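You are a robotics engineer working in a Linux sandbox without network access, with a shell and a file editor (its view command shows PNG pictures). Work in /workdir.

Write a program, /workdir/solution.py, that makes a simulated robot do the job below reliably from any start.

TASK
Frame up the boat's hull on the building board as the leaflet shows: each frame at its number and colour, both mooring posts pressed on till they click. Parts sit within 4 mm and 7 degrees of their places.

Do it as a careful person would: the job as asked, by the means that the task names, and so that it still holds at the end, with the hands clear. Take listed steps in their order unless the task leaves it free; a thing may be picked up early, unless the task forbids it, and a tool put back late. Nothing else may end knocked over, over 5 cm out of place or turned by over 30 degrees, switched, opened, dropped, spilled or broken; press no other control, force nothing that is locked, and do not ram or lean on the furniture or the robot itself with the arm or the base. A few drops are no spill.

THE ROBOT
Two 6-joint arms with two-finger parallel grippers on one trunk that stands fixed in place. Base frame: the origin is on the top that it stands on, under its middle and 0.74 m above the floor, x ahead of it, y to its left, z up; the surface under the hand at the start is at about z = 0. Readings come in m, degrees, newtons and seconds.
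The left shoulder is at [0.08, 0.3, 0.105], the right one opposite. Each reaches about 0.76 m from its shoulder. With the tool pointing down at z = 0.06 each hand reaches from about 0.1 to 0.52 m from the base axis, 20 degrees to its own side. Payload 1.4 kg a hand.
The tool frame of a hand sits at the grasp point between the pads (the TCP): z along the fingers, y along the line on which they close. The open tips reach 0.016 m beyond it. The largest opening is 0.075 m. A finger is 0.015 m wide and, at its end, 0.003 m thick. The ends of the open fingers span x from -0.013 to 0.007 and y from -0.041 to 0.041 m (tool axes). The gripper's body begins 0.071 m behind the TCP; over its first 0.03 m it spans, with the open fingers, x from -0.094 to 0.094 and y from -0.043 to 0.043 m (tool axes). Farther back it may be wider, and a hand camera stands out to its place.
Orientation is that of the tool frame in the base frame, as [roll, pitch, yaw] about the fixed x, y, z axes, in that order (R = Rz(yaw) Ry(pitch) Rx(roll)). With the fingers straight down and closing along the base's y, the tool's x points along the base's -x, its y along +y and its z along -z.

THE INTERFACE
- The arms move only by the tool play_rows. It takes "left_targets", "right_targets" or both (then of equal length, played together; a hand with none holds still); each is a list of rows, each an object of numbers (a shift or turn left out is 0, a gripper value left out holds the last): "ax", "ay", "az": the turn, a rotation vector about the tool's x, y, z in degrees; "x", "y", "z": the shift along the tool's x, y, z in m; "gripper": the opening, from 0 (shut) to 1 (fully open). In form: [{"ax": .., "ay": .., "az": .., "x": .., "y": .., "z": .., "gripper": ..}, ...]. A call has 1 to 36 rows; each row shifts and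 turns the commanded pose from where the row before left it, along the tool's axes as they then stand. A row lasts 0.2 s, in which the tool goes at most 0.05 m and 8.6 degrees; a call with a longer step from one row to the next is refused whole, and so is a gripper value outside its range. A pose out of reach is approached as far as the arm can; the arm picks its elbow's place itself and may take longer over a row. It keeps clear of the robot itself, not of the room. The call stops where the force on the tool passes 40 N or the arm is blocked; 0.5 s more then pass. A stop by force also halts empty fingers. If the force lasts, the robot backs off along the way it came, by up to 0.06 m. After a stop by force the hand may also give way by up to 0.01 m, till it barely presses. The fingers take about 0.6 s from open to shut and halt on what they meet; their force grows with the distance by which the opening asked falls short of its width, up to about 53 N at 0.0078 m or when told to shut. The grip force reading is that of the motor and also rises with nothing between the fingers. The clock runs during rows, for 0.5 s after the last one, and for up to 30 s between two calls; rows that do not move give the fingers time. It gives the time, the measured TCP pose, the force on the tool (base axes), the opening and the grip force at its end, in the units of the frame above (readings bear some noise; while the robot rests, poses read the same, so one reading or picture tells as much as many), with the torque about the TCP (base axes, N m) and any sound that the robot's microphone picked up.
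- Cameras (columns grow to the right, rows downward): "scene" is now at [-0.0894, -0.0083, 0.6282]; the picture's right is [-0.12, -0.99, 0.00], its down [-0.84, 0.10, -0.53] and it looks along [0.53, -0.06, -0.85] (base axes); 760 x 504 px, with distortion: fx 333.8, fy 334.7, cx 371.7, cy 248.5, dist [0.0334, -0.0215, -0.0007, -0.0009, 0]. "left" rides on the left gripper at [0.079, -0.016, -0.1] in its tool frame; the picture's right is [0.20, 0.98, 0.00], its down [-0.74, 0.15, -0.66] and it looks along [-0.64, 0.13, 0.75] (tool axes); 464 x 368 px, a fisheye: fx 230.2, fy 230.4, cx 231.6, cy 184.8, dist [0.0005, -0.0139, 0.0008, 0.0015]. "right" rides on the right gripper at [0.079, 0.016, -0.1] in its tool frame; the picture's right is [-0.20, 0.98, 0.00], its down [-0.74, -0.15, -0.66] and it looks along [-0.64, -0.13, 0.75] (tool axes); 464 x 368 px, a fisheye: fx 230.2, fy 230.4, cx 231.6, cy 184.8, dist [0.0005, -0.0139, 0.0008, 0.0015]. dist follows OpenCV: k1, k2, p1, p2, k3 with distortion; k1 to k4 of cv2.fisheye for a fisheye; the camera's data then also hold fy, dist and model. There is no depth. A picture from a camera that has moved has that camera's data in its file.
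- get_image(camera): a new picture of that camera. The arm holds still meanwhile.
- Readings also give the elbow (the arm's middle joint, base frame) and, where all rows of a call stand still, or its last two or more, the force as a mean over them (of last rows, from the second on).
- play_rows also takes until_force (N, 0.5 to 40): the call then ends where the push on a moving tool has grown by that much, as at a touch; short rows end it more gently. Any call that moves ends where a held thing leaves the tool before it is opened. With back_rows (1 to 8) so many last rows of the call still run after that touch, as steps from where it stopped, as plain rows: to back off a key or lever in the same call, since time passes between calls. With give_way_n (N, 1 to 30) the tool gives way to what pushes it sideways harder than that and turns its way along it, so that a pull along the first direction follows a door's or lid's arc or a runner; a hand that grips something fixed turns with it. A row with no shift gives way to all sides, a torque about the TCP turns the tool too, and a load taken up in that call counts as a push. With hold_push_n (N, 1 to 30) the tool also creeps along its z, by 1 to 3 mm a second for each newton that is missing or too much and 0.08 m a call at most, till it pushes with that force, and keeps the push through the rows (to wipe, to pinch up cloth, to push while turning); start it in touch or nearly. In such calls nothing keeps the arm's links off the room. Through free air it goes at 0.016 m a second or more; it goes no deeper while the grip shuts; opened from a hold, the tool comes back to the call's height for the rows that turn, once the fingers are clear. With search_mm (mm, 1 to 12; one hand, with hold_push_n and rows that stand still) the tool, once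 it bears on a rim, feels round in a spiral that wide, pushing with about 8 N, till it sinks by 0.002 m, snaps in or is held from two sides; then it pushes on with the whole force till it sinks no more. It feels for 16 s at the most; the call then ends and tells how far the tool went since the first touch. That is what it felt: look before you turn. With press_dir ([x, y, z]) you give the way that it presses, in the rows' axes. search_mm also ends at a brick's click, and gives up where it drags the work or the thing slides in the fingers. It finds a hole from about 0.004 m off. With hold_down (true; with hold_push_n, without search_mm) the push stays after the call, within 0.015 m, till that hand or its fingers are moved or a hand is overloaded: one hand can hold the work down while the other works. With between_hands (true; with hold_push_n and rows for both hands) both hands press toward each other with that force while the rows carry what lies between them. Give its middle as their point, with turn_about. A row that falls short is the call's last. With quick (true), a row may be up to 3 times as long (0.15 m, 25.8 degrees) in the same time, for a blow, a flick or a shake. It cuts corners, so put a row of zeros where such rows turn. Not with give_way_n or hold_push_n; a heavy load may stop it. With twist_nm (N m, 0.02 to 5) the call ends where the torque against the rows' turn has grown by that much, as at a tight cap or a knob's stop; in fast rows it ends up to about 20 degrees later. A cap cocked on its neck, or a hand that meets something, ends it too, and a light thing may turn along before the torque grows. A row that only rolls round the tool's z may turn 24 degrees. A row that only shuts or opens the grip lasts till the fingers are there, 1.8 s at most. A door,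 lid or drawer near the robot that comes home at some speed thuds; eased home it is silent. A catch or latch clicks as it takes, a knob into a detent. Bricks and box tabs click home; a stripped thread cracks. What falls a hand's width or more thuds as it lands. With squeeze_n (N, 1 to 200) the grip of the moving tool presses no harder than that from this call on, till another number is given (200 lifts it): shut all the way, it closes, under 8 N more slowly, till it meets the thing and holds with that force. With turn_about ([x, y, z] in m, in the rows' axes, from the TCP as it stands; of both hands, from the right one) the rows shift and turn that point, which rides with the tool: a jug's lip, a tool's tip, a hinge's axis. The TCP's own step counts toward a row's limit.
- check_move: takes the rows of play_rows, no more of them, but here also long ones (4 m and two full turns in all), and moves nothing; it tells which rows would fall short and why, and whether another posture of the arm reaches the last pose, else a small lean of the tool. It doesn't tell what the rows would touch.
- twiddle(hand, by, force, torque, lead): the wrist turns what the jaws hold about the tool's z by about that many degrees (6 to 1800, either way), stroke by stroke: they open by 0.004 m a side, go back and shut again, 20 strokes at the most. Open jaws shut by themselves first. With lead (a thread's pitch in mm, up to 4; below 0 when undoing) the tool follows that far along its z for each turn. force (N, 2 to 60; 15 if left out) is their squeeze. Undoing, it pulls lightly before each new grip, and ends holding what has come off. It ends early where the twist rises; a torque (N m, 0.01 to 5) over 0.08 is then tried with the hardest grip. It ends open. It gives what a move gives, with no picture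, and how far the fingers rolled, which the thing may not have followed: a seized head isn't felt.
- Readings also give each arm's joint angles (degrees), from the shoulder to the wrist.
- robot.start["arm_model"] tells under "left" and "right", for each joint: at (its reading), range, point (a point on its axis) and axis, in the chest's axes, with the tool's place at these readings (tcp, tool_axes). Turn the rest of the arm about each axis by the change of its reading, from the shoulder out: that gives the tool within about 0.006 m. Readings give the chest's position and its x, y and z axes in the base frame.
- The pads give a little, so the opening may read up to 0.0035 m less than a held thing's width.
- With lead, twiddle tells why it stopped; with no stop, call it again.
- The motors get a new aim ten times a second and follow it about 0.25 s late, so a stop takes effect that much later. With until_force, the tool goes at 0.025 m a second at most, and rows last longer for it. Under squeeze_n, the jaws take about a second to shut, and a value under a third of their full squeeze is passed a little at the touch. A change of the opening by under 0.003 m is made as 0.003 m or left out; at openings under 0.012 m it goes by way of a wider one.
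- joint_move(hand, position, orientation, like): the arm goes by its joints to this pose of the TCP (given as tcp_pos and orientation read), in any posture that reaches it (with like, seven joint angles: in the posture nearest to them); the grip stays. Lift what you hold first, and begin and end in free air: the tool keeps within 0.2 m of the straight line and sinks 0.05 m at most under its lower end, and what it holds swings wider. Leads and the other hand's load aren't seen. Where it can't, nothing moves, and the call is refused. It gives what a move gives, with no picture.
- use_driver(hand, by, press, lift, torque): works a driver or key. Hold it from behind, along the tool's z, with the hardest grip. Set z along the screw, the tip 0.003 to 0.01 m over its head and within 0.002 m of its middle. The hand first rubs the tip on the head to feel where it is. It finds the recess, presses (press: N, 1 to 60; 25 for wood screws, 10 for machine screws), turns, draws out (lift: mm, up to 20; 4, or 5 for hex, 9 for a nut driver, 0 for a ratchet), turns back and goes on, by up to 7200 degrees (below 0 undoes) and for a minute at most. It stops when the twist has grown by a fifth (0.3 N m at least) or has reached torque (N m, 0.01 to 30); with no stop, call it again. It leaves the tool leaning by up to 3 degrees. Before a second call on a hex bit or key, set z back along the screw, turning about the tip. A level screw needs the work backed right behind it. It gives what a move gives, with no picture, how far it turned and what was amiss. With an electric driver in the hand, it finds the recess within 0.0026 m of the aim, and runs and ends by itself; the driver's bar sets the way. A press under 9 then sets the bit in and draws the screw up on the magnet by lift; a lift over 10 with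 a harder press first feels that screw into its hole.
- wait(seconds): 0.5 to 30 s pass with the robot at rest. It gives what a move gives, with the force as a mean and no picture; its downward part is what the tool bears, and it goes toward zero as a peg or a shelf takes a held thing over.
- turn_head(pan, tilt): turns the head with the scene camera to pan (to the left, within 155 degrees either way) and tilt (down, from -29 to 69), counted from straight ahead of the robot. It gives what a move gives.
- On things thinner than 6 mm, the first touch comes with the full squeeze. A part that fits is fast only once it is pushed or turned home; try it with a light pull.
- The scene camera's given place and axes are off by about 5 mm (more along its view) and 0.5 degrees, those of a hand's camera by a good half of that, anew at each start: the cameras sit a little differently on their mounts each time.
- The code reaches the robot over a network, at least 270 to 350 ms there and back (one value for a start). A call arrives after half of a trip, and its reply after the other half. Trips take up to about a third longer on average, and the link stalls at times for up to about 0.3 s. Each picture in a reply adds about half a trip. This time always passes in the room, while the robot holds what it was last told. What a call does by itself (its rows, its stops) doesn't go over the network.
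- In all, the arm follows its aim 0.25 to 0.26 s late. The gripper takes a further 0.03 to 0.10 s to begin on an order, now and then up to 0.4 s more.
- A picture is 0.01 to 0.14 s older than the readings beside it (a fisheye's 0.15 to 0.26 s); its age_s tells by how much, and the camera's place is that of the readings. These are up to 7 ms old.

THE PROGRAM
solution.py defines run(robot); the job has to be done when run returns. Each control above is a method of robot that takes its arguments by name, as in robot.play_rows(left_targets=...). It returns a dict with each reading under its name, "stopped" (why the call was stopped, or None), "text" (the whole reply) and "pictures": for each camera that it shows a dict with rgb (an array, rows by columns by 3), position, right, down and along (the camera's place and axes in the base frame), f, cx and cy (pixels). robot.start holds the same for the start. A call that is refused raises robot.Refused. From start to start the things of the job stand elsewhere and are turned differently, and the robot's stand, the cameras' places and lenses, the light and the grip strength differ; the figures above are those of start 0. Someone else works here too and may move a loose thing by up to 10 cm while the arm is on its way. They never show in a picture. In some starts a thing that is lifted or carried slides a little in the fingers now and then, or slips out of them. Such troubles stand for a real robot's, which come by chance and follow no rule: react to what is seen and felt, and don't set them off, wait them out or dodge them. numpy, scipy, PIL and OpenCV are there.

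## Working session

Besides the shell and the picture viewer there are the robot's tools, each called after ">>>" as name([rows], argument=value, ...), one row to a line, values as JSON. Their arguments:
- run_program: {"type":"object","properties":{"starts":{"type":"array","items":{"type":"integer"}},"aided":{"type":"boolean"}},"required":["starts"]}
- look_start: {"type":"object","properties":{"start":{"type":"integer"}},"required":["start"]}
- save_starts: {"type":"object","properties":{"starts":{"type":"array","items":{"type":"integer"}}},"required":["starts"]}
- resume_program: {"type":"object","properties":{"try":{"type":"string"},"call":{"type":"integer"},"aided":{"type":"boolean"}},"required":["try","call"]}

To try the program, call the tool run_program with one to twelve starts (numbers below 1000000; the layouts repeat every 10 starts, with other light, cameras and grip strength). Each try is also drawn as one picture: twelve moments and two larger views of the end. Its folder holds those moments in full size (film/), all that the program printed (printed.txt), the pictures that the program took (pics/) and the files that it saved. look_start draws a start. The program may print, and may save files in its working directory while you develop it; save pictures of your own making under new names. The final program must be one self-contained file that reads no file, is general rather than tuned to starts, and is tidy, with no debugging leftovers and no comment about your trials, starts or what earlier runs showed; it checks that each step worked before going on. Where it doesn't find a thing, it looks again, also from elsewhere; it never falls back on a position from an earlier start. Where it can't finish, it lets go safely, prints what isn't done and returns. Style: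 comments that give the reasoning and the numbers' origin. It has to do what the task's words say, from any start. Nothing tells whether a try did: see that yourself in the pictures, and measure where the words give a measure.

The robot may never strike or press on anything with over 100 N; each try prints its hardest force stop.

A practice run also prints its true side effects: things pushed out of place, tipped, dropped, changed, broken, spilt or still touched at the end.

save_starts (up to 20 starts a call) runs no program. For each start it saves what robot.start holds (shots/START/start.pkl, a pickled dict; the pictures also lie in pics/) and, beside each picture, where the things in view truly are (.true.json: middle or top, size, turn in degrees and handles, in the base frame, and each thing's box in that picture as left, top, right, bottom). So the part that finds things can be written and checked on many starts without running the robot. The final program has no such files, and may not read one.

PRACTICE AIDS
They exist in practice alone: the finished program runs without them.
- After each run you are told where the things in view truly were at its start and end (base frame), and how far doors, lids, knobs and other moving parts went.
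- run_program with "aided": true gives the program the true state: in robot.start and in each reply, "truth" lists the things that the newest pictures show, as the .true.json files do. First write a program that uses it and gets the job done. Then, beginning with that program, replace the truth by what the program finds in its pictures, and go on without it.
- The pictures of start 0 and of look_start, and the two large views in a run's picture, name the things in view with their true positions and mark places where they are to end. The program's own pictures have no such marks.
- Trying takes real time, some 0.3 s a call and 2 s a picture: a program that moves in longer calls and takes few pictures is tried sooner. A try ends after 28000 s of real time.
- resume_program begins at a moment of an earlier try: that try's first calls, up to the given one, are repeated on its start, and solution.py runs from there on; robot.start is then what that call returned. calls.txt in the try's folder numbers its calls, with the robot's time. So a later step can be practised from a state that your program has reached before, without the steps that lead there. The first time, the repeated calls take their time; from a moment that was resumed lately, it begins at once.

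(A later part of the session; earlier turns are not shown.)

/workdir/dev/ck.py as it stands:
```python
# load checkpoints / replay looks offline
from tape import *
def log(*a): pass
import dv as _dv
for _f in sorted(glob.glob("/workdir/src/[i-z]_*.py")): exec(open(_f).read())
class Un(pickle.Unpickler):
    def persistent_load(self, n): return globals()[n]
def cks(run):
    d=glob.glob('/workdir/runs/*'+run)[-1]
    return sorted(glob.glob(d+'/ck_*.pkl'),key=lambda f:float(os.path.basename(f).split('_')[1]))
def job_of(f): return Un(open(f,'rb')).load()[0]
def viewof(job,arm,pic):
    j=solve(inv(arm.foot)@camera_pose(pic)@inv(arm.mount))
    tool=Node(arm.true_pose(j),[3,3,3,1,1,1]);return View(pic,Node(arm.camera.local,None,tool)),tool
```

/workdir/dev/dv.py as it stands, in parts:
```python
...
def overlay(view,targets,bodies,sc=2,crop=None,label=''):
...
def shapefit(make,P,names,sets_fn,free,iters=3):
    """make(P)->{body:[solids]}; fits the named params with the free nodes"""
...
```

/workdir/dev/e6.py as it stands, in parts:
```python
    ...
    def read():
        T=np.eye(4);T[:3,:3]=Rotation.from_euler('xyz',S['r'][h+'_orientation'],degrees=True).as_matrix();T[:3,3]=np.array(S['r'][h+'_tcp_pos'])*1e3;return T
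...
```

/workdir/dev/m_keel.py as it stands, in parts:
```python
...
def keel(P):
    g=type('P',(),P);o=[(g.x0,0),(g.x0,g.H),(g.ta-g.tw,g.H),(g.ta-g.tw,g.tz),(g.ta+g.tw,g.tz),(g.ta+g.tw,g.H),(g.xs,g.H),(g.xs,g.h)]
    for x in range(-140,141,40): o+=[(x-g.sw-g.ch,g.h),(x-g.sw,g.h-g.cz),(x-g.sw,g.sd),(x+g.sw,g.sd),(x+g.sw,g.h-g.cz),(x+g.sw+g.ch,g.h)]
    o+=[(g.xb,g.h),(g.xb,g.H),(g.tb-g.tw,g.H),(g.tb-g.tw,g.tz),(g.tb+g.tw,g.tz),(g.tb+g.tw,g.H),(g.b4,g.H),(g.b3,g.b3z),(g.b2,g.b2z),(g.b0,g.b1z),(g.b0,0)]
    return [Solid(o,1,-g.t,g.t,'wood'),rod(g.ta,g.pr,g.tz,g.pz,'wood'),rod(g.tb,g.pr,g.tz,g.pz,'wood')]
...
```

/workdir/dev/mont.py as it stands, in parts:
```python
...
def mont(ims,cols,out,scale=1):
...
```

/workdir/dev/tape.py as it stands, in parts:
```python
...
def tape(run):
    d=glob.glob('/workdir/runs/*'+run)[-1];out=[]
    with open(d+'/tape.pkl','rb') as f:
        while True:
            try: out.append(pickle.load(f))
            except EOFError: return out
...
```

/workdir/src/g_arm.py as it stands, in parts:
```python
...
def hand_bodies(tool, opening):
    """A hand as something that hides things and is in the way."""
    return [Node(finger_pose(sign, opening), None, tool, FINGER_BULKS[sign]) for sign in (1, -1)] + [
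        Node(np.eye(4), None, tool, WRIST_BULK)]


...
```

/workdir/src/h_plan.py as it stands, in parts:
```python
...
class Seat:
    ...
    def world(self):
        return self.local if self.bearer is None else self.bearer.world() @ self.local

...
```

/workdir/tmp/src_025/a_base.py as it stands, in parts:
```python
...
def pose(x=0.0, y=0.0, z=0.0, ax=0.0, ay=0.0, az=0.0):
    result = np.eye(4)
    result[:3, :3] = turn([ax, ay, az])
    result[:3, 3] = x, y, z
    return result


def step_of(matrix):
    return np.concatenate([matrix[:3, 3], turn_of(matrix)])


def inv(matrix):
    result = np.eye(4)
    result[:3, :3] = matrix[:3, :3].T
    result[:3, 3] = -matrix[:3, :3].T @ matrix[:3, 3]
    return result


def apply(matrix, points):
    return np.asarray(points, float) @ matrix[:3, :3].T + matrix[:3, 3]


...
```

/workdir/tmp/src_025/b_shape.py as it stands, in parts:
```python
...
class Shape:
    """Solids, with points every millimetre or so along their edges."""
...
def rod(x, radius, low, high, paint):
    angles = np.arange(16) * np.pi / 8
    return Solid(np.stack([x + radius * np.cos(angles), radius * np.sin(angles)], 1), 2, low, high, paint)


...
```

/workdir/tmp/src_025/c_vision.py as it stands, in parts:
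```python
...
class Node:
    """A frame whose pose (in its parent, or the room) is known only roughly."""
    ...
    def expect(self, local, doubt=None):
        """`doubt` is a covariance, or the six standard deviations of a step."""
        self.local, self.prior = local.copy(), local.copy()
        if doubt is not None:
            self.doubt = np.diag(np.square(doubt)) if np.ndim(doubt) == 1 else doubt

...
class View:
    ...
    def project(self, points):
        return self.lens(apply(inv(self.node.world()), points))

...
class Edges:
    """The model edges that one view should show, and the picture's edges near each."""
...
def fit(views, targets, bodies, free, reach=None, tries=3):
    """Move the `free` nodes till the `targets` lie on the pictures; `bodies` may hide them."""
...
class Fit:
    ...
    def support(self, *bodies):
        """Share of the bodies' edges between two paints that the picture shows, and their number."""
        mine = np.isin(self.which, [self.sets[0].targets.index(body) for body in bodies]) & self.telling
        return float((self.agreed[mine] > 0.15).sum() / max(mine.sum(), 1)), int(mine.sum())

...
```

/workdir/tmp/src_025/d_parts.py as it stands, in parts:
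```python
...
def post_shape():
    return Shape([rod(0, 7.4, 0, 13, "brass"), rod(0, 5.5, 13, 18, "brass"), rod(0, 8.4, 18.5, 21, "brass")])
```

View /workdir/tmp/a.png

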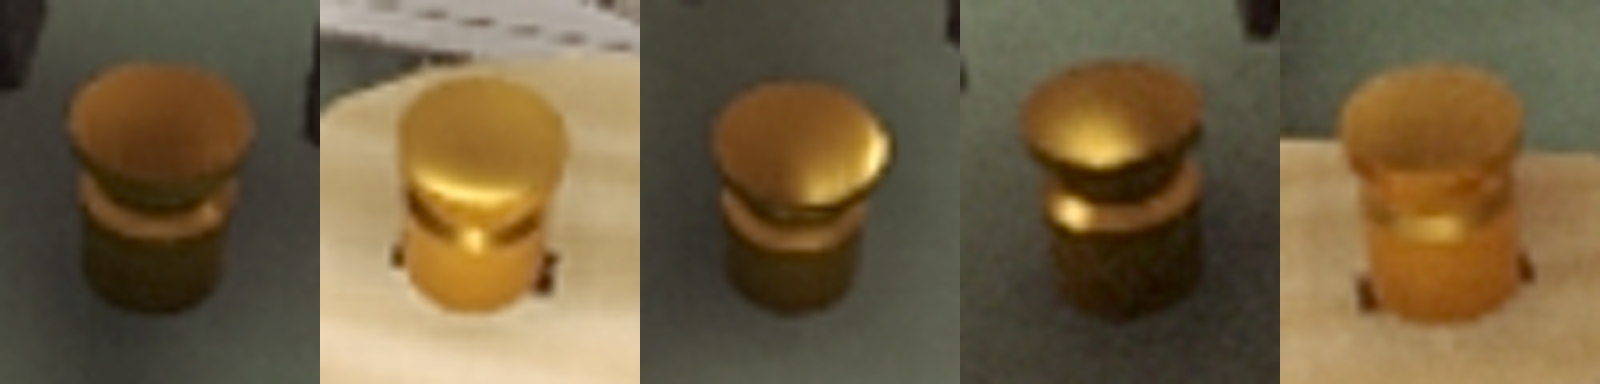

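```bash
cd /workdir/dev && cat > e3.py <<'E'
from ck import *
import re,copy
T=tape('029_start14');off=573
job=job_of(cks('029_start14')[-1])
L=open('/workdir/runs/029_start14/log.txt').read().split('\n')
items=[]
for l in L:
    m=re.match(r'\d+ #(\d+) L\d+ +(seen|RESULT \w+ post) \[(.*)\]',l)
    if m and int(m[1])>689:
        e=[float(v) for v in m[3].split()]
        if e[0]<3: items.append((int(m[1]),m[2][0]=='R',e))
cases=[]
for c,seated,e in items:
    (side,pic),=T[c-off][2]['pictures'].items();arm=job.arms[side=='right']
    view,tool=viewof(job,arm,pic)
    board=Node(job.board.local,shape=job.board.shape);keel=Node(job.keel.prior,[.4,.4,.2,1,.1,.15],board,job.keel.shape)
    kids=[Node(p.prior,p.doubt,keel,p.shape) for p in job.frames+job.beds+job.decks]
    opening=T[c-off-1][2][side+'_width']*1e3;fingers=hand_bodies(tool,opening)[:2]
    post=Node(pose(168*(1 if side=='right' else -1),0,70+(0 if seated else e[2]-1.5),az=90),[.1,.1,.05 if seated else 3,1.5,1.5,.01],keel,post_shape())
    bodies=[board,keel]+kids+[post]+fingers
    fit([view],[board,keel]+kids,bodies,[tool],tries=6)
    r=fit([view],[board,keel]+kids,bodies,[tool,keel]+kids[:8]+kids[-2:])
    print(c,side,seated,r.support(board,keel,*kids),step_of(inv(keel.prior)@keel.local))
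    cases.append((c,view,post,bodies))
pickle.dump(cases,open('../tmp/postcases.pkl','wb'))
E
python3 e3.py 2>&1 | tail -20
cat > e4.py <<'E'
from ck import *
import ck,__main__
for n in 'Node View Shape Solid'.split(): setattr(__main__,n,globals()[n])
cases=pickle.load(open('../tmp/postcases.pkl','rb'))
def solids(P): return [rod(0,P['r1'],0,P['h1'],'brass'),rod(0,P['r2'],P['h1'],P['h2'],'brass'),rod(0,P['r3'],P['h2'],P['h3'],'brass')]
def bias(shape):
    out=[]
    for c,view,post,bodies in cases:
        keep=post.local,post.prior,post.doubt,post.shape;post.shape=shape
        post.expect(post.local,[3,3,3,1,1,.01]);r=fit([view],[post],bodies,[post],4)
        out.append(step_of(inv(keep[1])@post.local)[:2]);post.local,post.prior,post.doubt,post.shape=keep
    print('depth',np.array(out)[:,0].round(1),'\nlat  ',np.array(out)[:,1].round(1))
P=dict(r1=7.6,h1=13,r2=5.5,h2=19,r3=8.5,h3=22)
for c,view,post,bodies in cases: post.shape=Shape(solids(P));fit([view],[post],bodies,[post],6)
P=shapefit(lambda P:{c[2]:solids(P) for c in cases},P,list(P),lambda:[Edges(v,[p],b,3,1.5) for c,v,p,b in cases],[c[2] for c in cases],4)
bias(post_shape());bias(Shape(solids(P)))
ims=[]
for c,view,post,bodies in cases[4:9]+cases[-2:]:
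    x,y=view.project(apply(post.world(),[0,0,11])).round().astype(int)
    ims.append(overlay(view,[post],bodies,5)[(y-30)*5:(y+30)*5,(x-22)*5:(x+22)*5][::-1,::-1].copy())
mont(ims,7,'../tmp/a.png',1)
E
python3 e4.py
```

```text
725 left False (0.9065934065934066, 910) [ 0.31 -0.16 -0.03 -1.41 -0.   -0.07]
739 left False (0.8996728462377317, 917) [ 0.31 -0.13 -0.01 -1.36  0.01 -0.07]
749 left False (0.8871851040525739, 913) [ 0.2  -0.13 -0.02 -1.4   0.01 -0.08]
763 left False (0.8980044345898004, 902) [ 0.16 -0.11 -0.03 -1.36  0.   -0.08]
778 left False (0.8992332968236583, 913) [ 0.11 -0.15 -0.01 -1.36  0.01 -0.08]
784 left False (0.9025191675794085, 913) [ 0.16 -0.09 -0.02 -1.34  0.01 -0.07]
791 left True (0.8753026634382567, 826) [ 0.1   0.01 -0.01 -0.01  0.    0.01]
857 right False (0.8976744186046511, 860) [ 0.31 -0.04  0.03 -1.5  -0.02 -0.01]
863 right False (0.8947976878612717, 865) [ 0.3  -0.04  0.03 -1.44 -0.02 -0.  ]
885 right False (0.8896631823461092, 861) [ 0.22 -0.1   0.03 -1.49 -0.03 -0.01]
903 right False (0.8792102206736353, 861) [ 0.35 -0.06  0.03 -1.46 -0.02 -0.  ]
911 right True (0.9056152927120669, 837) [ 0.28  0.05  0.05 -0.36 -0.03  0.02]
r1=7.92(0.06), h1=12.08(0.16), r2=4.97(0.19), h2=18.66(0.17), r3=9.05(0.09), h3=21.24(0.13)
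depth [-2.3 -2.1 -2.7 -3.9 -2.5 -2.5 -2.9 -3.5 -2.8 -2.8 -2.8 -4.3] 
lat   [-0.5 -0.3 -0.5 -0.5 -0.4 -0.4 -0.4  0.7  0.4  0.7  0.6  0.8]
depth [ 0.6  0.9  0.4  0.3  0.4  0.6  0.  -0.6 -0.2  0.2 -0.  -0.5] 
lat   [-0.   0.1 -0.1  0.  -0.  -0.  -0.1  0.3  0.3  0.2  0.2  0.1]
```

View /workdir/tmp/a.png

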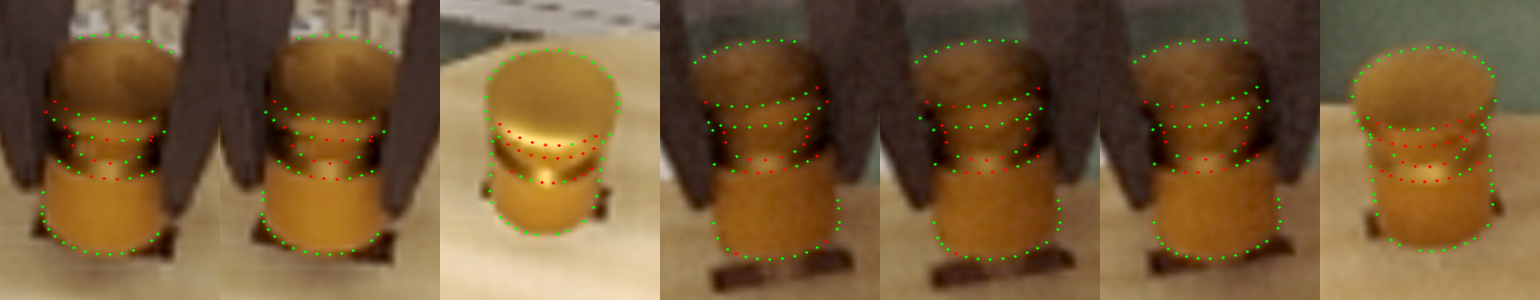

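```bash
cd /workdir/dev && cat > e5.py <<'E'
from tape import *
for d in sorted(glob.glob('/workdir/runs/*/tape.pkl')):
    run=d.split('/')[-2]
    if run[:3] not in ('017','018','019','020','021','022','023'): continue
    T=tape(run);o=[]
    for s in ('left','right'):
        f=[r[s+'_gripper_force'] for n,kw,r in T if s+'_gripper_force' in r and r[s+'_gripper_force']>10]
        o.append(np.round(np.percentile(f,[10,50,90]),0) if f else None)
    print(run,len(T),*o)
E
python3 e5.py; ls ../runs; grep -n "^Start 0\|grip" ../shots/3/*.txt 2>/dev/null | head; du -sh ../runs; df -h /workdir | tail -1
```

```text
017_start12 83 [50. 50. 50.] [49. 50. 50.]
017_start14 141 [53. 53. 53.] [53. 53. 53.]
018_start12 218 [50. 50. 50.] [50. 50. 50.]
018_start14 210 None [53. 53. 54.]
020_start12 317 [50. 50. 50.] [50. 50. 50.]
020_start14 547 [53. 53. 53.] [52. 53. 53.]
020_start16 94 [60. 60. 61.] [60. 60. 60.]
020_start21 409 [52. 52. 52.] [52. 52. 52.]
021_start14 1 None None
022_start14 1 None None
023_start14 171 [53. 53. 54.] [53. 53. 53.]
002_start8
003_start4
004_start4
005_start14
006_start14
007_start14
008_start14
008_start23
009_start14
010_start14
010_start23
011_start0
011_start1
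011_start2
011_start3
011_start4
011_start5
011_start6
011_start7
011_start8
011_start9
012_start14
013_start14
014_start14
015_start12
015_start14
016_start12
016_start14
017_start12
017_start14
018_start12
018_start14
019_start12
019_start14
020_start12
020_start14
020_start16
020_start21
021_start14
022_start14
023_start14
024_start14
025_start14
026_start14
027_start14
028_start14
029_start14
3.0G	../runs
/dev/vda        252G  4.6G   77G   6% /
```

```bash
cd /workdir; ls; wc -l src/*.py dev/harness.py; cat mk.sh; cat src/a_base.py src/b_shape.py
```

```text
dev
lg.sh
mk.sh
pics
runs
shots
solution.py
src
start0
tmp
   68 src/a_base.py
  126 src/b_shape.py
  284 src/c_vision.py
   87 src/d_parts.py
   54 src/e_kin.py
  125 src/f_find.py
  271 src/g_arm.py
  276 src/h_plan.py
  442 src/i_job.py
   91 dev/harness.py
 1824 total
#!/bin/bash
cd /workdir; (echo "import os; os.environ['OPENBLAS_NUM_THREADS']='1'"; for f in src/*.py; do cat $f; done; cat dev/harness.py "$@") > solution.py; python3 -c "import solution"
import collections
import itertools

import cv2
import numpy as np
from scipy.linalg import block_diag
from scipy.optimize import linear_sum_assignment
from scipy.spatial.transform import Rotation

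# ---------------------------------------------------------------- poses
# Lengths are in mm and angles in degrees, except at the robot's interface.
# A pose is a 4 x 4 matrix; a "step" is (x, y, z, turn about x, y, z).

DEG = np.pi / 180
UP = np.array([0.0, 0.0, 1.0])


def turn(vector):
    """Rotation matrix of a rotation vector."""
    return cv2.Rodrigues(np.asarray(vector, float) * DEG)[0]


def turn_of(matrix):
    """Rotation vector of a rotation matrix."""
    return Rotation.from_matrix(matrix[:3, :3]).as_rotvec(degrees=True)


def pose(x=0.0, y=0.0, z=0.0, ax=0.0, ay=0.0, az=0.0):
    result = np.eye(4)
    result[:3, :3] = turn([ax, ay, az])
    result[:3, 3] = x, y, z
    return result


def step_of(matrix):
    return np.concatenate([matrix[:3, 3], turn_of(matrix)])


def inv(matrix):
    result = np.eye(4)
    result[:3, :3] = matrix[:3, :3].T
    result[:3, 3] = -matrix[:3, :3].T @ matrix[:3, 3]
    return result


def apply(matrix, points):
    return np.asarray(points, float) @ matrix[:3, :3].T + matrix[:3, 3]


def shifted(matrix, offset):
    """The same pose, moved along the outer frame's axes."""
    result = matrix.copy()
    result[:3, 3] += offset
    return result


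def yaw_of(matrix):
    return np.arctan2(matrix[1, 0], matrix[0, 0]) / DEG


def unit(vectors):
    return vectors / (np.linalg.norm(vectors, axis=-1, keepdims=True) + 1e-12)


def norm(vector):
    return float(np.linalg.norm(vector))


# ---------------------------------------------------------------- shapes

# Typical colours in the pictures, with white made neutral.  Only their ratios are used.
PAINTS = dict(table=(82, 98, 76), white=(215, 215, 215), wood=(125, 93, 55), deck=(204, 187, 142),
              cedar=(125, 70, 44), char=(88, 50, 29), ply=(140, 113, 68), brass=(115, 88, 26), hand=(35, 32, 32), lead=(65, 60, 57),
              copper=(105, 55, 24), navy=(29, 52, 108), red=(165, 28, 26), yellow=(205, 180, 35),
              green=(50, 120, 42), blue=(35, 75, 160), pink=(210, 135, 160), orange=(205, 108, 28),
              purple=(98, 40, 132), black=(30, 27, 28))
PAINT_INDEX = {name: index for index, name in enumerate(PAINTS)}
TABLE = PAINT_INDEX["table"]
PAINT_LOG = np.log(np.array(list(PAINTS.values())) + 10.0)


def slab(start, way, low, high):
    """Distances at which rays enter and leave a box."""
    one, other = (low - start) / way, (high - start) / way
    return np.minimum(one, other).max(1), np.maximum(one, other).min(1)


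def box_distance(points, low, high):
    return np.linalg.norm(np.maximum(low - points, points - high).clip(0), axis=-1)


class Solid:
    """An outline drawn out from `low` to `high` along one axis (0, 1, 2 for x, y, z).

    `rim` is the paint of its walls, where they differ, as the charred edges of plywood do."""

    def __init__(self, outline, axis, low, high, paint, rim=None):
        self.outline, self.axis = np.array(outline, float), axis
        self.paint, self.rim = PAINT_INDEX[paint], PAINT_INDEX[rim or paint]
        self.plane = [k for k in range(3) if k != axis]
        self.sides = np.roll(self.outline, -1, 0) - self.outline
        self.low, self.high = self.lift(self.outline.min(0), low), self.lift(self.outline.max(0), high)
        self.is_box = len(self.outline) == 4 and not self.sides.prod(1).any()

    def lift(self, flat, level):
        return np.insert(np.asarray(flat, float), self.axis, level, -1)

    def hit(self, start, way):
        near, far = slab(start, way, self.low, self.high)
        result = np.where((near < far) & (near > 0), near, np.inf)
        some = np.nonzero(np.isfinite(result))[0]
        if self.is_box or not len(some):
            return result
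        flat, corner = way[some][:, self.plane], self.outline - start[self.plane]
        cross = flat[:, :1] * self.sides[:, 1] - flat[:, 1:] * self.sides[:, 0] + 1e-15
        at = (corner[:, 0] * self.sides[:, 1] - corner[:, 1] * self.sides[:, 0]) / cross
        part = (corner[:, 0] * flat[:, 1:] - corner[:, 1] * flat[:, :1]) / cross
        ahead = (part >= 0) & (part < 1) & (at > near[some, None] - 1e-6)
        wall = np.where(ahead & (at < far[some, None]), at, np.inf).min(1)
        result[some] = np.where(ahead.sum(1) % 2 == 1, near[some], wall)
        return result

    def paint_at(self, points):
        inward = np.minimum(points - self.low, self.high - points)[:, self.axis]
        return np.where(inward > 1e-3, self.rim, self.paint)

    def distance(self, points):
        flat, level = points[:, self.plane], points[:, self.axis]
        beyond = np.maximum(self.low[self.axis] - level, level - self.high[self.axis])
        offset = flat[:, None] - self.outline
        share = ((offset * self.sides).sum(-1) / (self.sides ** 2).sum(-1)).clip(0, 1)
        aside = np.linalg.norm(offset - share[..., None] * self.sides, axis=-1).min(1)
        level_with = (offset[..., 1] >= 0) != (offset[..., 1] >= self.sides[:, 1])
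        ahead = (offset[..., 1] * self.sides[:, 0] - offset[..., 0] * self.sides[:, 1]) * self.sides[:, 1] > 0
        aside[(level_with & ahead).sum(1) % 2 == 1] *= -1
        return np.hypot(aside.clip(0), beyond.clip(0)) + np.maximum(aside, beyond).clip(None, 0)

    def edges(self):
        """Each edge's ends, the normals of its two faces, and whether it is a real corner."""
        area = (self.outline[:, 0] * self.sides[:, 1] - self.outline[:, 1] * self.sides[:, 0]).sum()
        walls = self.lift(unit(self.sides[:, ::-1] * [1, -1]) * np.sign(area), 0)
        lid, low, high = np.eye(3)[self.axis], self.low[self.axis], self.high[self.axis]
        for k, (corner, side) in enumerate(zip(self.outline, self.sides)):
            yield self.lift(corner, low), self.lift(corner + side, low), (walls[k], -lid), True
            yield self.lift(corner, high), self.lift(corner + side, high), (walls[k], lid), True
            yield self.lift(corner, low), self.lift(corner, high), (walls[k], walls[k - 1]), walls[k] @ walls[k - 1] < 0.8


class Shape:
    """Solids, with points every millimetre or so along their edges."""

    def __init__(self, solids):
        self.solids = solids
        self.low = np.min([solid.low for solid in solids], 0)
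        self.high = np.max([solid.high for solid in solids], 0)
        self.corners = np.stack(np.meshgrid(*zip(self.low, self.high)), -1).reshape(8, 3)
        rows = []
        for index, solid in enumerate(solids):
            for one, other, faces, sharp in solid.edges():
                length = norm(other - one)
                count = int(length / 1.2)
                rows += [(one + (other - one) * (k + 0.5) / count, (other - one) / length, length / count,
                          faces, sharp, index) for k in range(count)]
        self.points, self.along, self.pitch, self.faces, self.sharp, self.solid = map(np.array, zip(*rows))

    def bounds(self, start, way):
        return slab(start, way, self.low, self.high)

    def distance(self, points, limits):
        """Distance of each point from the shape, where that is under its limit."""
        result = limits.copy()
        near = np.nonzero(box_distance(points, self.low, self.high) <= limits.clip(0))[0]
        for solid in self.solids if len(near) else []:
            some = near[box_distance(points[near], solid.low, solid.high) <= result[near].clip(0)]
            result[some] = np.minimum(result[some], solid.distance(points[some]))
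        return result


def box(xs, ys, zs, paint):
    (x0, x1), (y0, y1) = sorted(xs), sorted(ys)
    return Solid([(x0, y0), (x1, y0), (x1, y1), (x0, y1)], 2, min(zs), max(zs), paint)


def rod(x, radius, low, high, paint):
    angles = np.arange(16) * np.pi / 8
    return Solid(np.stack([x + radius * np.cos(angles), radius * np.sin(angles)], 1), 2, low, high, paint)


def mirrored(half, axis):
    """A whole outline from its half, mirrored in the given coordinate."""
    flip = np.array([-1, 1] if axis == 0 else [1, -1])
    return list(half) + [tuple(flip * point) for point in np.array(half, float)[::-1] if point[axis]]
```

```bash
cd /workdir; cat src/i_job.py
```

```text
# ---------------------------------------------------------------- the job

class Job:
    def __init__(self, robot):
        self.robot, self.room = robot, Room()
        self.arms = [Arm(robot, side) for side in ("left", "right")]
        self.board = Node(np.eye(4), shape=board_shape())
        self.stand = Node(np.eye(4), shape=stand_shape())
        self.racks = [Node(np.eye(4), shape=rack_shape()) for _ in range(2)]
        self.slots = [Seat(rack, pose(k * RACK_PITCH, 0, 10), 66) for rack in self.racks for k in range(4)]
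        self.parts, self.last, self.mishaps, self.heel = make_parts(self.board), None, 0, 0.0
        self.steps = [self.parts[first:last] for first, last in ((0, 1), (1, 9), (9, 12), (12, 14), (14, 16), (16, 18))]
        (self.keel,), self.frames, self.beds, self.stringers, self.decks, self.posts = self.steps

    # ---- getting about

    def park(self, arm, posture=PARKED):
        """Fold the arm and swing it aside; only there does it stretch out, if at all."""
        parked, posture = (joints * [arm.sign, 1, 1, 1, 1, 1] for joints in (PARKED, posture))
        path = []
        if arm.aim[0] * arm.sign < PARKED[0] - 5:
            path = route(self.room, arm, np.append(np.clip(arm.aim[0], -50, 50), PARKED[1:]), arm.opening) + [parked]
        if path or np.abs(arm.aim - posture).max() > 3:
            arm.play(arm.paced(path + [posture], 48))

    def travel(self, arm, goal, opening=None):
        """Go by a safe way to a true tool pose."""
        for other in self.arms:
            if other is not arm and not other.held:
                self.park(other)
        arm.fix, arm.fresh, arm.lag, arm.glides = np.eye(4), True, np.zeros(6), 0
        arm.note(arm.reply)
        joints = arm.joints_for(goal)
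        if arm.aim[0] * arm.sign > PARKED[0] - 5:
            self.park(arm)
            arm.play(arm.paced([np.append(arm.sign * 50, PARKED[1:])], 48))
        path = route(self.room, arm, joints, max(arm.opening, opening or 0))
        if not arm.play(arm.paced(path, 32 if arm.held else 42, 1), opening):
            raise Mishap(f"the {arm.side} arm was stopped on its way ({arm.reply['stopped']})")

    # ---- the overview

    def overview(self, pan=0):
        for arm in self.arms:
            self.park(arm, OUT_OF_SIGHT)
        self.robot.turn_head(pan=pan, tilt=52)
        picture = self.robot.get_image(camera="scene")["pictures"]["scene"]
        return Search(View(picture, Node(camera_pose(picture))))

    def survey(self):
        """Find the board, the stand and the racks with all that is in them."""
        search = self.overview()
        score = search.locate(self.board, [self.board], "white")
        search.claim([self.board])
        self.keel.rest_in(Seat(self.stand, pose(-8.5, 0, 8), 24), on_table(1.5, 0.3))
        for stringer, (x, y) in zip(self.stringers, ((102.9, -39), (96.9, -79))):
            stringer.rest_in(Seat(self.stand, pose(x, y, 18), 15), on_table(2, 0.7))
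        bodies = [self.stand, self.keel] + self.stringers
        scores = [score, search.locate(self.stand, bodies, "wood", count=4)]
        search.claim(bodies)
        blank = Shape(self.frames[1].shape.solids[:1])
        for rack in self.racks:
            bodies = [rack] + [Node(slot.local, None, rack, blank) for slot in self.slots[:4]]
            scores.append(search.locate(rack, bodies, "wood", 180, 4))
            search.claim(bodies)
        # Which frame is in which slot shows in the coloured patch at its top.
        patch = np.stack(np.meshgrid([-1.0, 1], [-6, -2, 2, 6], [55, 59]), -1).reshape(-1, 3)
        seen = np.array([search.colour_at(apply(slot.world(), patch)) for slot in self.slots])
        misfit = seen - PAINT_LOG[[PAINT_INDEX[colour] for colour in COLOURS]][:, None]
        misfit = (hue_of(misfit) ** 2).sum(-1) + 0.5 * misfit.mean(-1) ** 2
        for frame, slot in zip(self.frames, linear_sum_assignment(misfit)[1]):
            frame.rest_in(self.slots[slot], [0.4, 1.5, 0.1, 0.5, 2, 0.5])
        self.room.bodies = [self.board, self.stand, *self.racks, self.keel, *self.frames, *self.stringers]
        log("survey", np.round(scores, 2), linear_sum_assignment(misfit)[1] , step_of(self.board.local))
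        self.find_loose(Search(search.view))

    def find_loose(self, search):
        """Find the parts that lie on the bare table, and map what else is there."""
        loose = [part for part in self.parts if part.seat is None or part.seat.bearer is None]
        self.room.bodies = [body for body in self.room.bodies if body not in loose]
        search.claim(self.room.bodies)
        for part in sorted(loose, key=lambda part: -np.ptp(part.shape.corners, axis=0).max()):
            part.parent = part.seat = None
            score = search.locate(part, [part], part.paint, part.period, 6)
            log("found", part.name, round(score, 2), step_of(part.local)[[0, 1, 5]])
            if score > 0.55:
                part.rest_in(Seat(None, part.local, 15), on_table(2, 3))
                search.claim([part])
                self.room.bodies.append(part)
        self.room.set_clutter(search.clutter())

    # ---- close looks

    def look(self, arm, targets, loose):
        """Fit the tool's pose and those of the `loose` nodes to a new picture of the hand's camera."""
        view = arm.picture()
        return fit([view], targets, self.room.bodies + arm.fingers, [arm.tool] + loose)

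    def boat(self):
        return [body for body in self.room.bodies if self.board in body.chain()]

    def calibrate(self, arm):
        """Learn where the camera sits from the fingers, and the joints' offsets from the board."""
        for k, (x, heading, pitch) in enumerate(((-40, 0, 35), (-110, 25, 25), (0, -55, 30))):
            tool = self.board.world() @ pose(arm.sign * x, -25, 110 - 10 * k, az=90) @ pointing(arm.sign * heading, pitch)
            tool = max((shifted(tool, [-back, 0, 0]) for back in range(0, 90, 10)),
                       key=lambda tool: min(leeway(arm.joints_for(tool)), 8))
            self.travel(arm, tool, (75, 45, 20)[k])
            view = arm.picture()
            bodies = self.room.bodies + arm.shells
            if k == 0:
                fit([view], arm.shells, bodies, [arm.camera])
            result = fit([view], [self.board], self.room.bodies + arm.fingers, [arm.tool], tries=8)
            result = fit([view], [self.board] + arm.shells, bodies, [arm.tool, arm.camera], 5)
            log("calibrate", arm.side, result.support(self.board), result.support(*arm.shells))
            if result.support(self.board)[0] > 0.6:
                arm.learn(result)
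                arm.camera.expect(arm.camera.local, result.spread(arm.camera) + np.diag([0.1] * 3 + [0.001] * 3))
            log("   ", arm.error, step_of(inv(arm.mount) @ arm.camera.local))

    def sight(self, arm, part, first):
        """Measure a part that is not in this hand."""
        root = part.chain()[-1]
        family = [body for body in self.room.bodies if root in body.chain()]
        upright = root.local[2, 2] > 0.999 and not part.seat.air
        if root is not self.board:
            shift, yaw = (6, 6 if root is part else 2.5) if first else (1, 1)
            root.expect(root.local, on_table(shift, yaw) if upright else [3 if first else 1] * 6)
        free = list(dict.fromkeys(node for node in (arm.tool, root, part) if node is not self.board))
        view, trials = arm.picture(), []
        starts = [node.local for node in free]
        for yaw in (0, 90) if first and upright and part in self.beds and part is root else (0,):  # a bed is all but square
            for node, start in zip(free, starts):
                node.local = start
            part.expect(part.local @ pose(az=yaw)) if yaw else None
            result = fit([view], family, self.room.bodies + arm.fingers, free)
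            trials.append((merit(result.sets, free) / max(len(result.which), 1), result, [node.local for node in free]))
            log("      sight", part.name, trials[-1][0], result.support(part), result.support(*family), step_of(inv(root.prior) @ root.local), step_of(inv(part.prior) @ part.local))
        _, result, poses = max(trials, key=lambda trial: trial[0])
        for node, found in zip(free, poses):
            node.local = found
        share, count = result.support(part)
        if share < 0.5 or count < 12:
            part.seat = None
            raise Mishap(f"the {part.name} is not where it was seen")
        arm.learn(result)

    def watch(self, arm, first=False):
        """Measure the held part and, near it, the boat."""
        part = arm.held
        loose = [arm.palm] + [other for other in [self.keel] + self.frames * (part not in self.frames) + self.decks if other.done]
        if self.keel.done:
            self.keel.expect(self.keel.prior)  # it rights itself when it is left alone
        result = self.look(arm, self.boat() + [part], loose)
        log("      watch", result.support(part), result.support(*self.boat()), "tool", step_of(inv(arm.tool.prior) @ arm.tool.local), "palm", step_of(arm.palm.local))
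        arm.learn(result)
        if first:  # lower down, the boat may hide the part
            arm.palm.expect(arm.palm.local)

    # ---- handling

    def take(self, part, move):
        arm, hold = move.arm, move.hold

        def over(height):
            tool = part.world() @ hold
            return shifted(tool, outward(tool) * height)

        part.expect(part.local @ move.way)
        self.travel(arm, over(LOOK_HEIGHT), move.width + 2 * OPEN_GAP)
        expected = part.world()
        self.sight(arm, part, True)
        if norm(turn_of(inv(expected) @ part.world())) > 30:
            return False
        offsets, out = apply(part.world(), part.shape.points) - (over(0) @ TIP)[:3, 3], outward(over(0))
        above = 8 + (offsets @ out)[np.linalg.norm(np.cross(offsets, out), axis=1) < move.width / 2 + 18].max()
        for _ in range(3):
            arm.glide(over(above))
            self.sight(arm, part, False)
            off = (inv(over(above) @ TIP) @ arm.tool.world() @ TIP)[:3, 3]
            log("  over", off)
            if norm(off) < 1.8:
                break
        if not arm.play(arm.line(over(0), 6), until_force=18):
            raise Mishap(f"the fingers met something on the way to the {part.name}")
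        off = step_of(inv(over(0)) @ arm.tool.world())
        arm.grip(0)
        log("closed", arm.opening, "off", off)
        if not -4 < arm.opening - move.width < 3 or arm.opening < 1.5:
            arm.grip(move.width + 2 * OPEN_GAP)
            raise Mishap(f"the fingers did not close on the {part.name} as they should")
        # The pads centre the part and square it up; the rest stays as it was seen.
        arm.palm.expect(np.eye(4), [1.2, 0.4, 1.2, 0.8, 1.5, 0.6])
        part.parent, arm.held = arm.palm, part
        part.expect(inv(hold @ pose(off[0], 0, off[2], 0, off[4], 0)))
        rise, part.seat = part.seat.rise, None
        for giver in self.arms:
            if giver is not arm and giver.held:
                self.let_go(giver, 60)
        if not arm.play(arm.line(pose(z=rise) @ arm.tool.world(), 10)):
            raise Mishap(f"the {part.name} did not come free")
        return True

    def let_go(self, arm, distance):
        self.room.bodies = [body for body in self.room.bodies if body.parent is not arm.tool]
        arm.held = None
        arm.grip(arm.opening + 2 * RELEASE_GAP + 3)
        arm.play(arm.line(shifted(arm.tool.world(), outward(arm.tool.world()) * distance), 12, 1))

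    def line_up(self, arm, part, seat, at, place, play, stroke):
        """Bring the part to hover at `place`; `at` is where the command now puts it.

        A stroke up and down frees the joints, and they then follow a correction to about 0.4 mm."""
        for _ in range(4):
            off = self.unrocked(part, seat) - place
            if (np.abs(off[:2]) < 0.7 * play)[play > 0].all() and -1.3 < off[2] < 3:
                break
            heights = np.array([0.6, 1, 1, 0.7, 0.45, 0.25, 0.1, 0, 0]) * stroke
            arm.shift((place - at + np.outer(heights, UP)) @ seat.world()[:3, :3].T)
            self.watch(arm)
            at = place + (self.unrocked(part, seat) - place).clip(-4, 4) * [0.8, 0.8, 0.6] * np.append(play > 0, True)
            log("  peck", part.error(seat) - np.append(place, [0, seat.tilt, 0]), self.unrocked(part, seat) - place)
        return at

    def unrocked(self, part, seat):
        """The part's offset from where the seat would be, were the boat not rocked by the touch."""
        if seat.bearer is not self.keel:
            return part.error(seat)[:3]
        resting = self.keel.world() @ pose(ax=self.heel - turn_of(self.keel.local)[0])
        return part.error(Seat(None, resting @ seat.local, 0))[:3]

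    def lower(self, arm, part, seat, hunches):
        """Take the part down through its gates; where it catches, lift it and try a little aside."""
        at, index = part.error(seat)[:3], 0
        for _ in range(10):
            gate = seat.gates[index]
            place = gate.hover(seat.tilt) + hunches[index].best()
            if gate.play.any():
                stroke = min(seat.gates[index - 1].height - 4 - place[2], 10) if index else 10
                at = self.line_up(arm, part, seat, at, place, gate.play, stroke)
                if self.askew(part, seat) > 2.5:
                    return False
            tried = self.unrocked(part, seat)
            if gate.draw:
                passed, at = self.draw_on(arm, part, seat, at, place, gate)
            else:
                way = np.linspace(place, np.append(place[:2], gate.height - 5), 5)
                arm.shift((way - at)[int(norm(place - at) < 0.3):] @ seat.world()[:3, :3].T)
                at = way[-1]
                log("  gate", gate.height, part.error(seat))
                if gate.height and (gate.level(part.error(seat)) > gate.height - 3 or gate.ends.any()):
                    self.watch(arm)
                passed = not gate.height or gate.level(part.error(seat)) < gate.height - 1.8
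            if not passed:
                log("  STUCK", part.error(seat))
                index = np.argmin([abs(other.height - other.level(part.error(seat))) for other in seat.gates[:index + 1]])
                hunches[index].miss((tried - seat.gates[index].place)[:2])
            elif gate is seat.gates[-1]:
                way = np.linspace(at, at * [1, 1, 0] - 4 * UP, 3 + int(abs(at[2]) / 3))[1:]
                arm.shift((way - at) @ seat.world()[:3, :3].T)
                return True
            else:
                index += 1
        return False

    def draw_on(self, arm, part, seat, at, place, gate):
        """Feel a hole onto its peg or tab; returns whether it is on, and the new `at`.

        Tilted and set down short of its place, the part has the peg's edge in its hole.  It is drawn along,
        pressing with about 5 N, till the hole's wall must have met the peg, and is then set upright."""
        def follow(start, *legs):
            steps = [start]
            for end, rows in legs:
                steps += list(np.linspace(steps[-1], end, rows + 1)[1:])
            poses = np.array([seat.world() @ pose(x, y, z, ay=tilt) for x, y, z, tilt in steps])
            arm.nudge(poses[1:] @ inv(poses[0]))

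        (x, y, _), height, tilt = place, gate.height, seat.tilt
        end = np.array([x / 3, y, height - 8])
        if DEV.get("split"):
            follow([*at, tilt], ([*place, tilt], 1 + 2 * (at[2] > place[2] + 3)), ([x, y, height - 3.5, tilt], 4)); log("  touch", part.error(seat), arm.reply[arm.side + "_force"])
            follow([x, y, height - 3.5, tilt], ([gate.draw, y, height - 5, tilt], 14)); log("  drawn", part.error(seat), arm.reply[arm.side + "_force"])
            follow([gate.draw, y, height - 5, tilt], ([x / 3, y, height - 6, tilt], 6), ([*end, 0], 5))
        else:
            follow([*at, tilt], ([*place, tilt], 1 + 2 * (at[2] > place[2] + 3)), ([x, y, height - 3.5, tilt], 4),
                   ([gate.draw, y, height - 5, tilt], 14), ([x / 3, y, height - 6, tilt], 6), ([*end, 0], 5))
        log("  upright", part.error(seat), arm.reply[arm.side + "_force"])
        if part.error(seat)[2] < height - 1.5:
            self.watch(arm)
            log("  seen", part.error(seat))
            if part.error(seat)[2] < height - 2 and not DEV.get("dry"):
                return True, end
        hover = np.append(place[:2], seat.gates[0].hover(tilt)[2])
        follow([*end, 0], ([*hover, 0], 5), ([*hover + 10 * UP, tilt], 3), ([*hover + 3 * UP, tilt], 3), ([*hover, tilt], 3), ([*hover, tilt], 1))
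        self.watch(arm)
        log("  lifted", part.error(seat))
        return False, hover + (self.unrocked(part, seat) - hover).clip(-4, 4) * 0.8

    @staticmethod
    def askew(part, seat):
        """How far the part is turned from the way it should go in; 1 is just tolerable."""
        turned = part.error(seat)[3:] - [0, seat.tilt, 0]
        swing = np.abs(np.cross(turned * DEG, part.shape.corners)).max(0)
        return max(*(swing / [1.2, 1.2, 2.2 + seat.tilt]), norm(turned) / 1.5)

    def click(self, arm, part, seat):
        """Press a post down till it clicks."""
        change, give = arm.springs(part.world()[:3, 3])
        start = arm.aim
        for push in range(3, 34, 3):
            arm.play([start - change @ UP * (push - 1.5), start - change @ UP * push])
            log("  press", push, part.error(seat), arm.reply[arm.side + "_force"])
            if "heard" in arm.reply["text"] or arm.reply["stopped"] or push > 14:
                break
        arm.play(arm.paced([start], 6))

    def insert(self, arm, part, seat):
        hover, hunches = seat.gates[0].hover(seat.tilt) + 2 * UP, [Hunch(gate) for gate in seat.gates]
        self.travel(arm, self.carrying(arm, seat, np.append(hover[:2], seat.rise)))
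        for _ in range(4):
            self.watch(arm, True)
            for _ in range(5):
                arm.glide(self.carrying(arm, seat, hover))
                self.watch(arm)
                log("  hover", part.error(seat) - np.append(hover, [0, seat.tilt, 0]))
                if norm(part.error(seat)[:2] - hover[:2]) < 3 and self.askew(part, seat) < 1:
                    break
            self.heel = turn_of(self.keel.local)[0]
            if self.lower(arm, part, seat, hunches):
                return
            arm.shift(np.outer(np.arange(4, max(hover[2] + 16 - part.error(seat)[2], 9), 4), UP))
        raise Mishap(f"the {part.name} does not go in")

    @staticmethod
    def carrying(arm, seat, offset):
        """The tool pose that holds the part so far from a seat."""
        return seat.world() @ pose(*offset, ay=seat.tilt) @ inv(arm.held.world()) @ arm.tool.world()

    def put(self, arm, part, seat):
        if seat.air:
            self.travel(arm, self.carrying(arm, seat, 0 * UP))
            part.rest_in(seat, [3] * 6)
            self.room.bodies += hand_bodies(arm.tool, arm.opening)
            return
        if seat.gates:
            self.insert(arm, part, seat)
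            if part in self.posts:
                self.click(arm, part, seat)
            log("  down", part.error(seat))
        else:
            self.travel(arm, pose(z=seat.rise) @ self.carrying(arm, seat, 0 * UP))
            arm.play(arm.line(pose(z=-6) @ self.carrying(arm, seat, 0 * UP), 4))
        arm.shift([2 * UP, 4 * UP])
        part.rest_in(seat, [0.7, 1, 3, 1.5, 1.5, 1] if seat.gates else on_table(2, 3))
        self.let_go(arm, 35)
        if part in self.beds and seat.gates:  # the frames hide a bed from where the hand now is
            self.travel(arm, self.viewpoint(arm, seat.world()[:3, 3]))
        self.sight(arm, part, False)
        log("RESULT", part.name, part.error(seat))
        if seat.gates and not self.seated(part, seat):
            part.rest_in(Seat(seat.bearer, part.local, seat.rise), [1] * 6)
            raise Mishap(f"the {part.name} does not sit right")
        if seat.gates:
            part.expect(seat.local, [0.4, 0.4, 0.2, 0.5, 0.1, 0.15] if part is self.keel else [0.3, 0.2, 0.2, 0.3, 0.6, 1.5])
        part.done = seat in part.homes

    @staticmethod
    def seated(part, seat):
        """The task allows 4 mm and 7 degrees; a part that has caught is, at one end, as high as that gate."""
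        error, ends = part.error(seat), part.shape.corners * [1, 0, 1]
        off = apply(pose(*error), ends) - ends
        lowest = min(gate.height for gate in seat.gates if gate.height)
        return norm(off.mean(0)[:2]) < 3.5 and off[:, 2].max() < min(0.6 * lowest, 5) and norm(error[3:]) < 6.5

    def viewpoint(self, arm, place):
        """A tool pose that looks at a place on the boat from the robot's side."""
        tool = pose(*place + 60 * UP, az=yaw_of(self.board.world()) + 90) @ pose(-20) @ pointing(0, 30)
        return max((tool @ pose(back, 0, 0) for back in range(0, 90, 10)), key=lambda tool: min(leeway(arm.joints_for(tool)), 8))

    # ---- deciding

    def vacant(self, part, seats):
        middles = [apply(other.seat.world(), other.middle) for other in self.parts
                   if other is not part and other.seat and other.paint == part.paint and other is not self.keel]
        return [seat for seat in seats if all(norm(apply(seat.world(), part.middle) - middle) > 8 for middle in middles)]

    def table_stops(self, part, face, count=3):
        """Roomy places near the table's middle for the part to lie on one of its faces, at eight turns."""
        lying = pose(z=-apply(face, part.shape.corners - part.middle)[:, 2].min()) @ face @ pose(*-part.middle)
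        places = np.array(list(itertools.product(range(170, 400, 15), range(-180, 181, 15), [0])), float)
        seats = []
        for yaw in range(0, 360, 45):
            outline = apply(pose(az=yaw) @ lying, part.shape.points[::len(part.shape.points) // 30])
            points = (places[:, None] + outline).reshape(-1, 3)
            gaps = self.room.distance(points, np.full(len(points), 50.0), [part]).reshape(len(places), -1).min(1)
            rating = np.where(gaps > 10, gaps - np.hypot(places[:, 0] - 300, places[:, 1]) / 10, -np.inf)
            for _ in range(count):
                best = places[rating.argmax()]
                seats += [Seat(None, pose(*best, az=yaw) @ lying, 20)] * int(np.isfinite(rating.max()))
                rating[np.linalg.norm(places - best, axis=1) < 50] = -np.inf
        return seats

    def plan(self, part):
        """Home if one grip serves both ends; else by way of a stop, or of the other hand."""
        planner = Planner(self.room, self.arms, part, self.vacant(part, part.homes))
        move = planner.home()
        if move and move.price < STOP_PRICE + 4:
            return move
        if part in self.frames:
            stops = self.vacant(part, [seat for frame in self.frames if frame is not part for seat in frame.homes])
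        else:
            stops = [] if part is self.keel else self.table_stops(part, part.faces[0])
        return cheapest([move, planner.to_stop(stops, part.grips)])

    def choose(self, parts):
        """The next move.  A part that is on its way goes on; otherwise the hardest goes first, while there is room."""
        moves = [(part, self.plan(part)) for part in parts if part.seat and self.vacant(part, part.homes)]
        return max((entry for entry in moves if entry[1]), key=lambda entry: entry[1].price + 100 * (entry[0] is self.last), default=None)

    def build(self):
        if not self.room.bodies:
            self.survey()
            for arm in self.arms:
                self.calibrate(arm)
        for group in self.steps:
            while not all(part.done for part in group):
                checkpoint(self)
                if any(part.seat is None for part in group):
                    self.find_loose(self.overview())
                part, move = self.choose([part for part in group if not part.done])
                self.last = part
                log("PLAN", part.name, move.arm.side, "home" if move.seat in part.homes else "stop", round(np.arccos(-move.hold[2, 2]) / DEG), apply(move.hold, [0, 0, 10]), move.price)
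                try:
                    if self.take(part, move):
                        self.put(move.arm, part, move.seat)
                except Mishap as mishap:
                    log("MISHAP", mishap)
                    self.mishaps += 1
                    if move.arm.held or self.mishaps > 4 or part.seat is None and part.parent is not None:
                        raise
        for arm in self.arms:
            self.park(arm)
```

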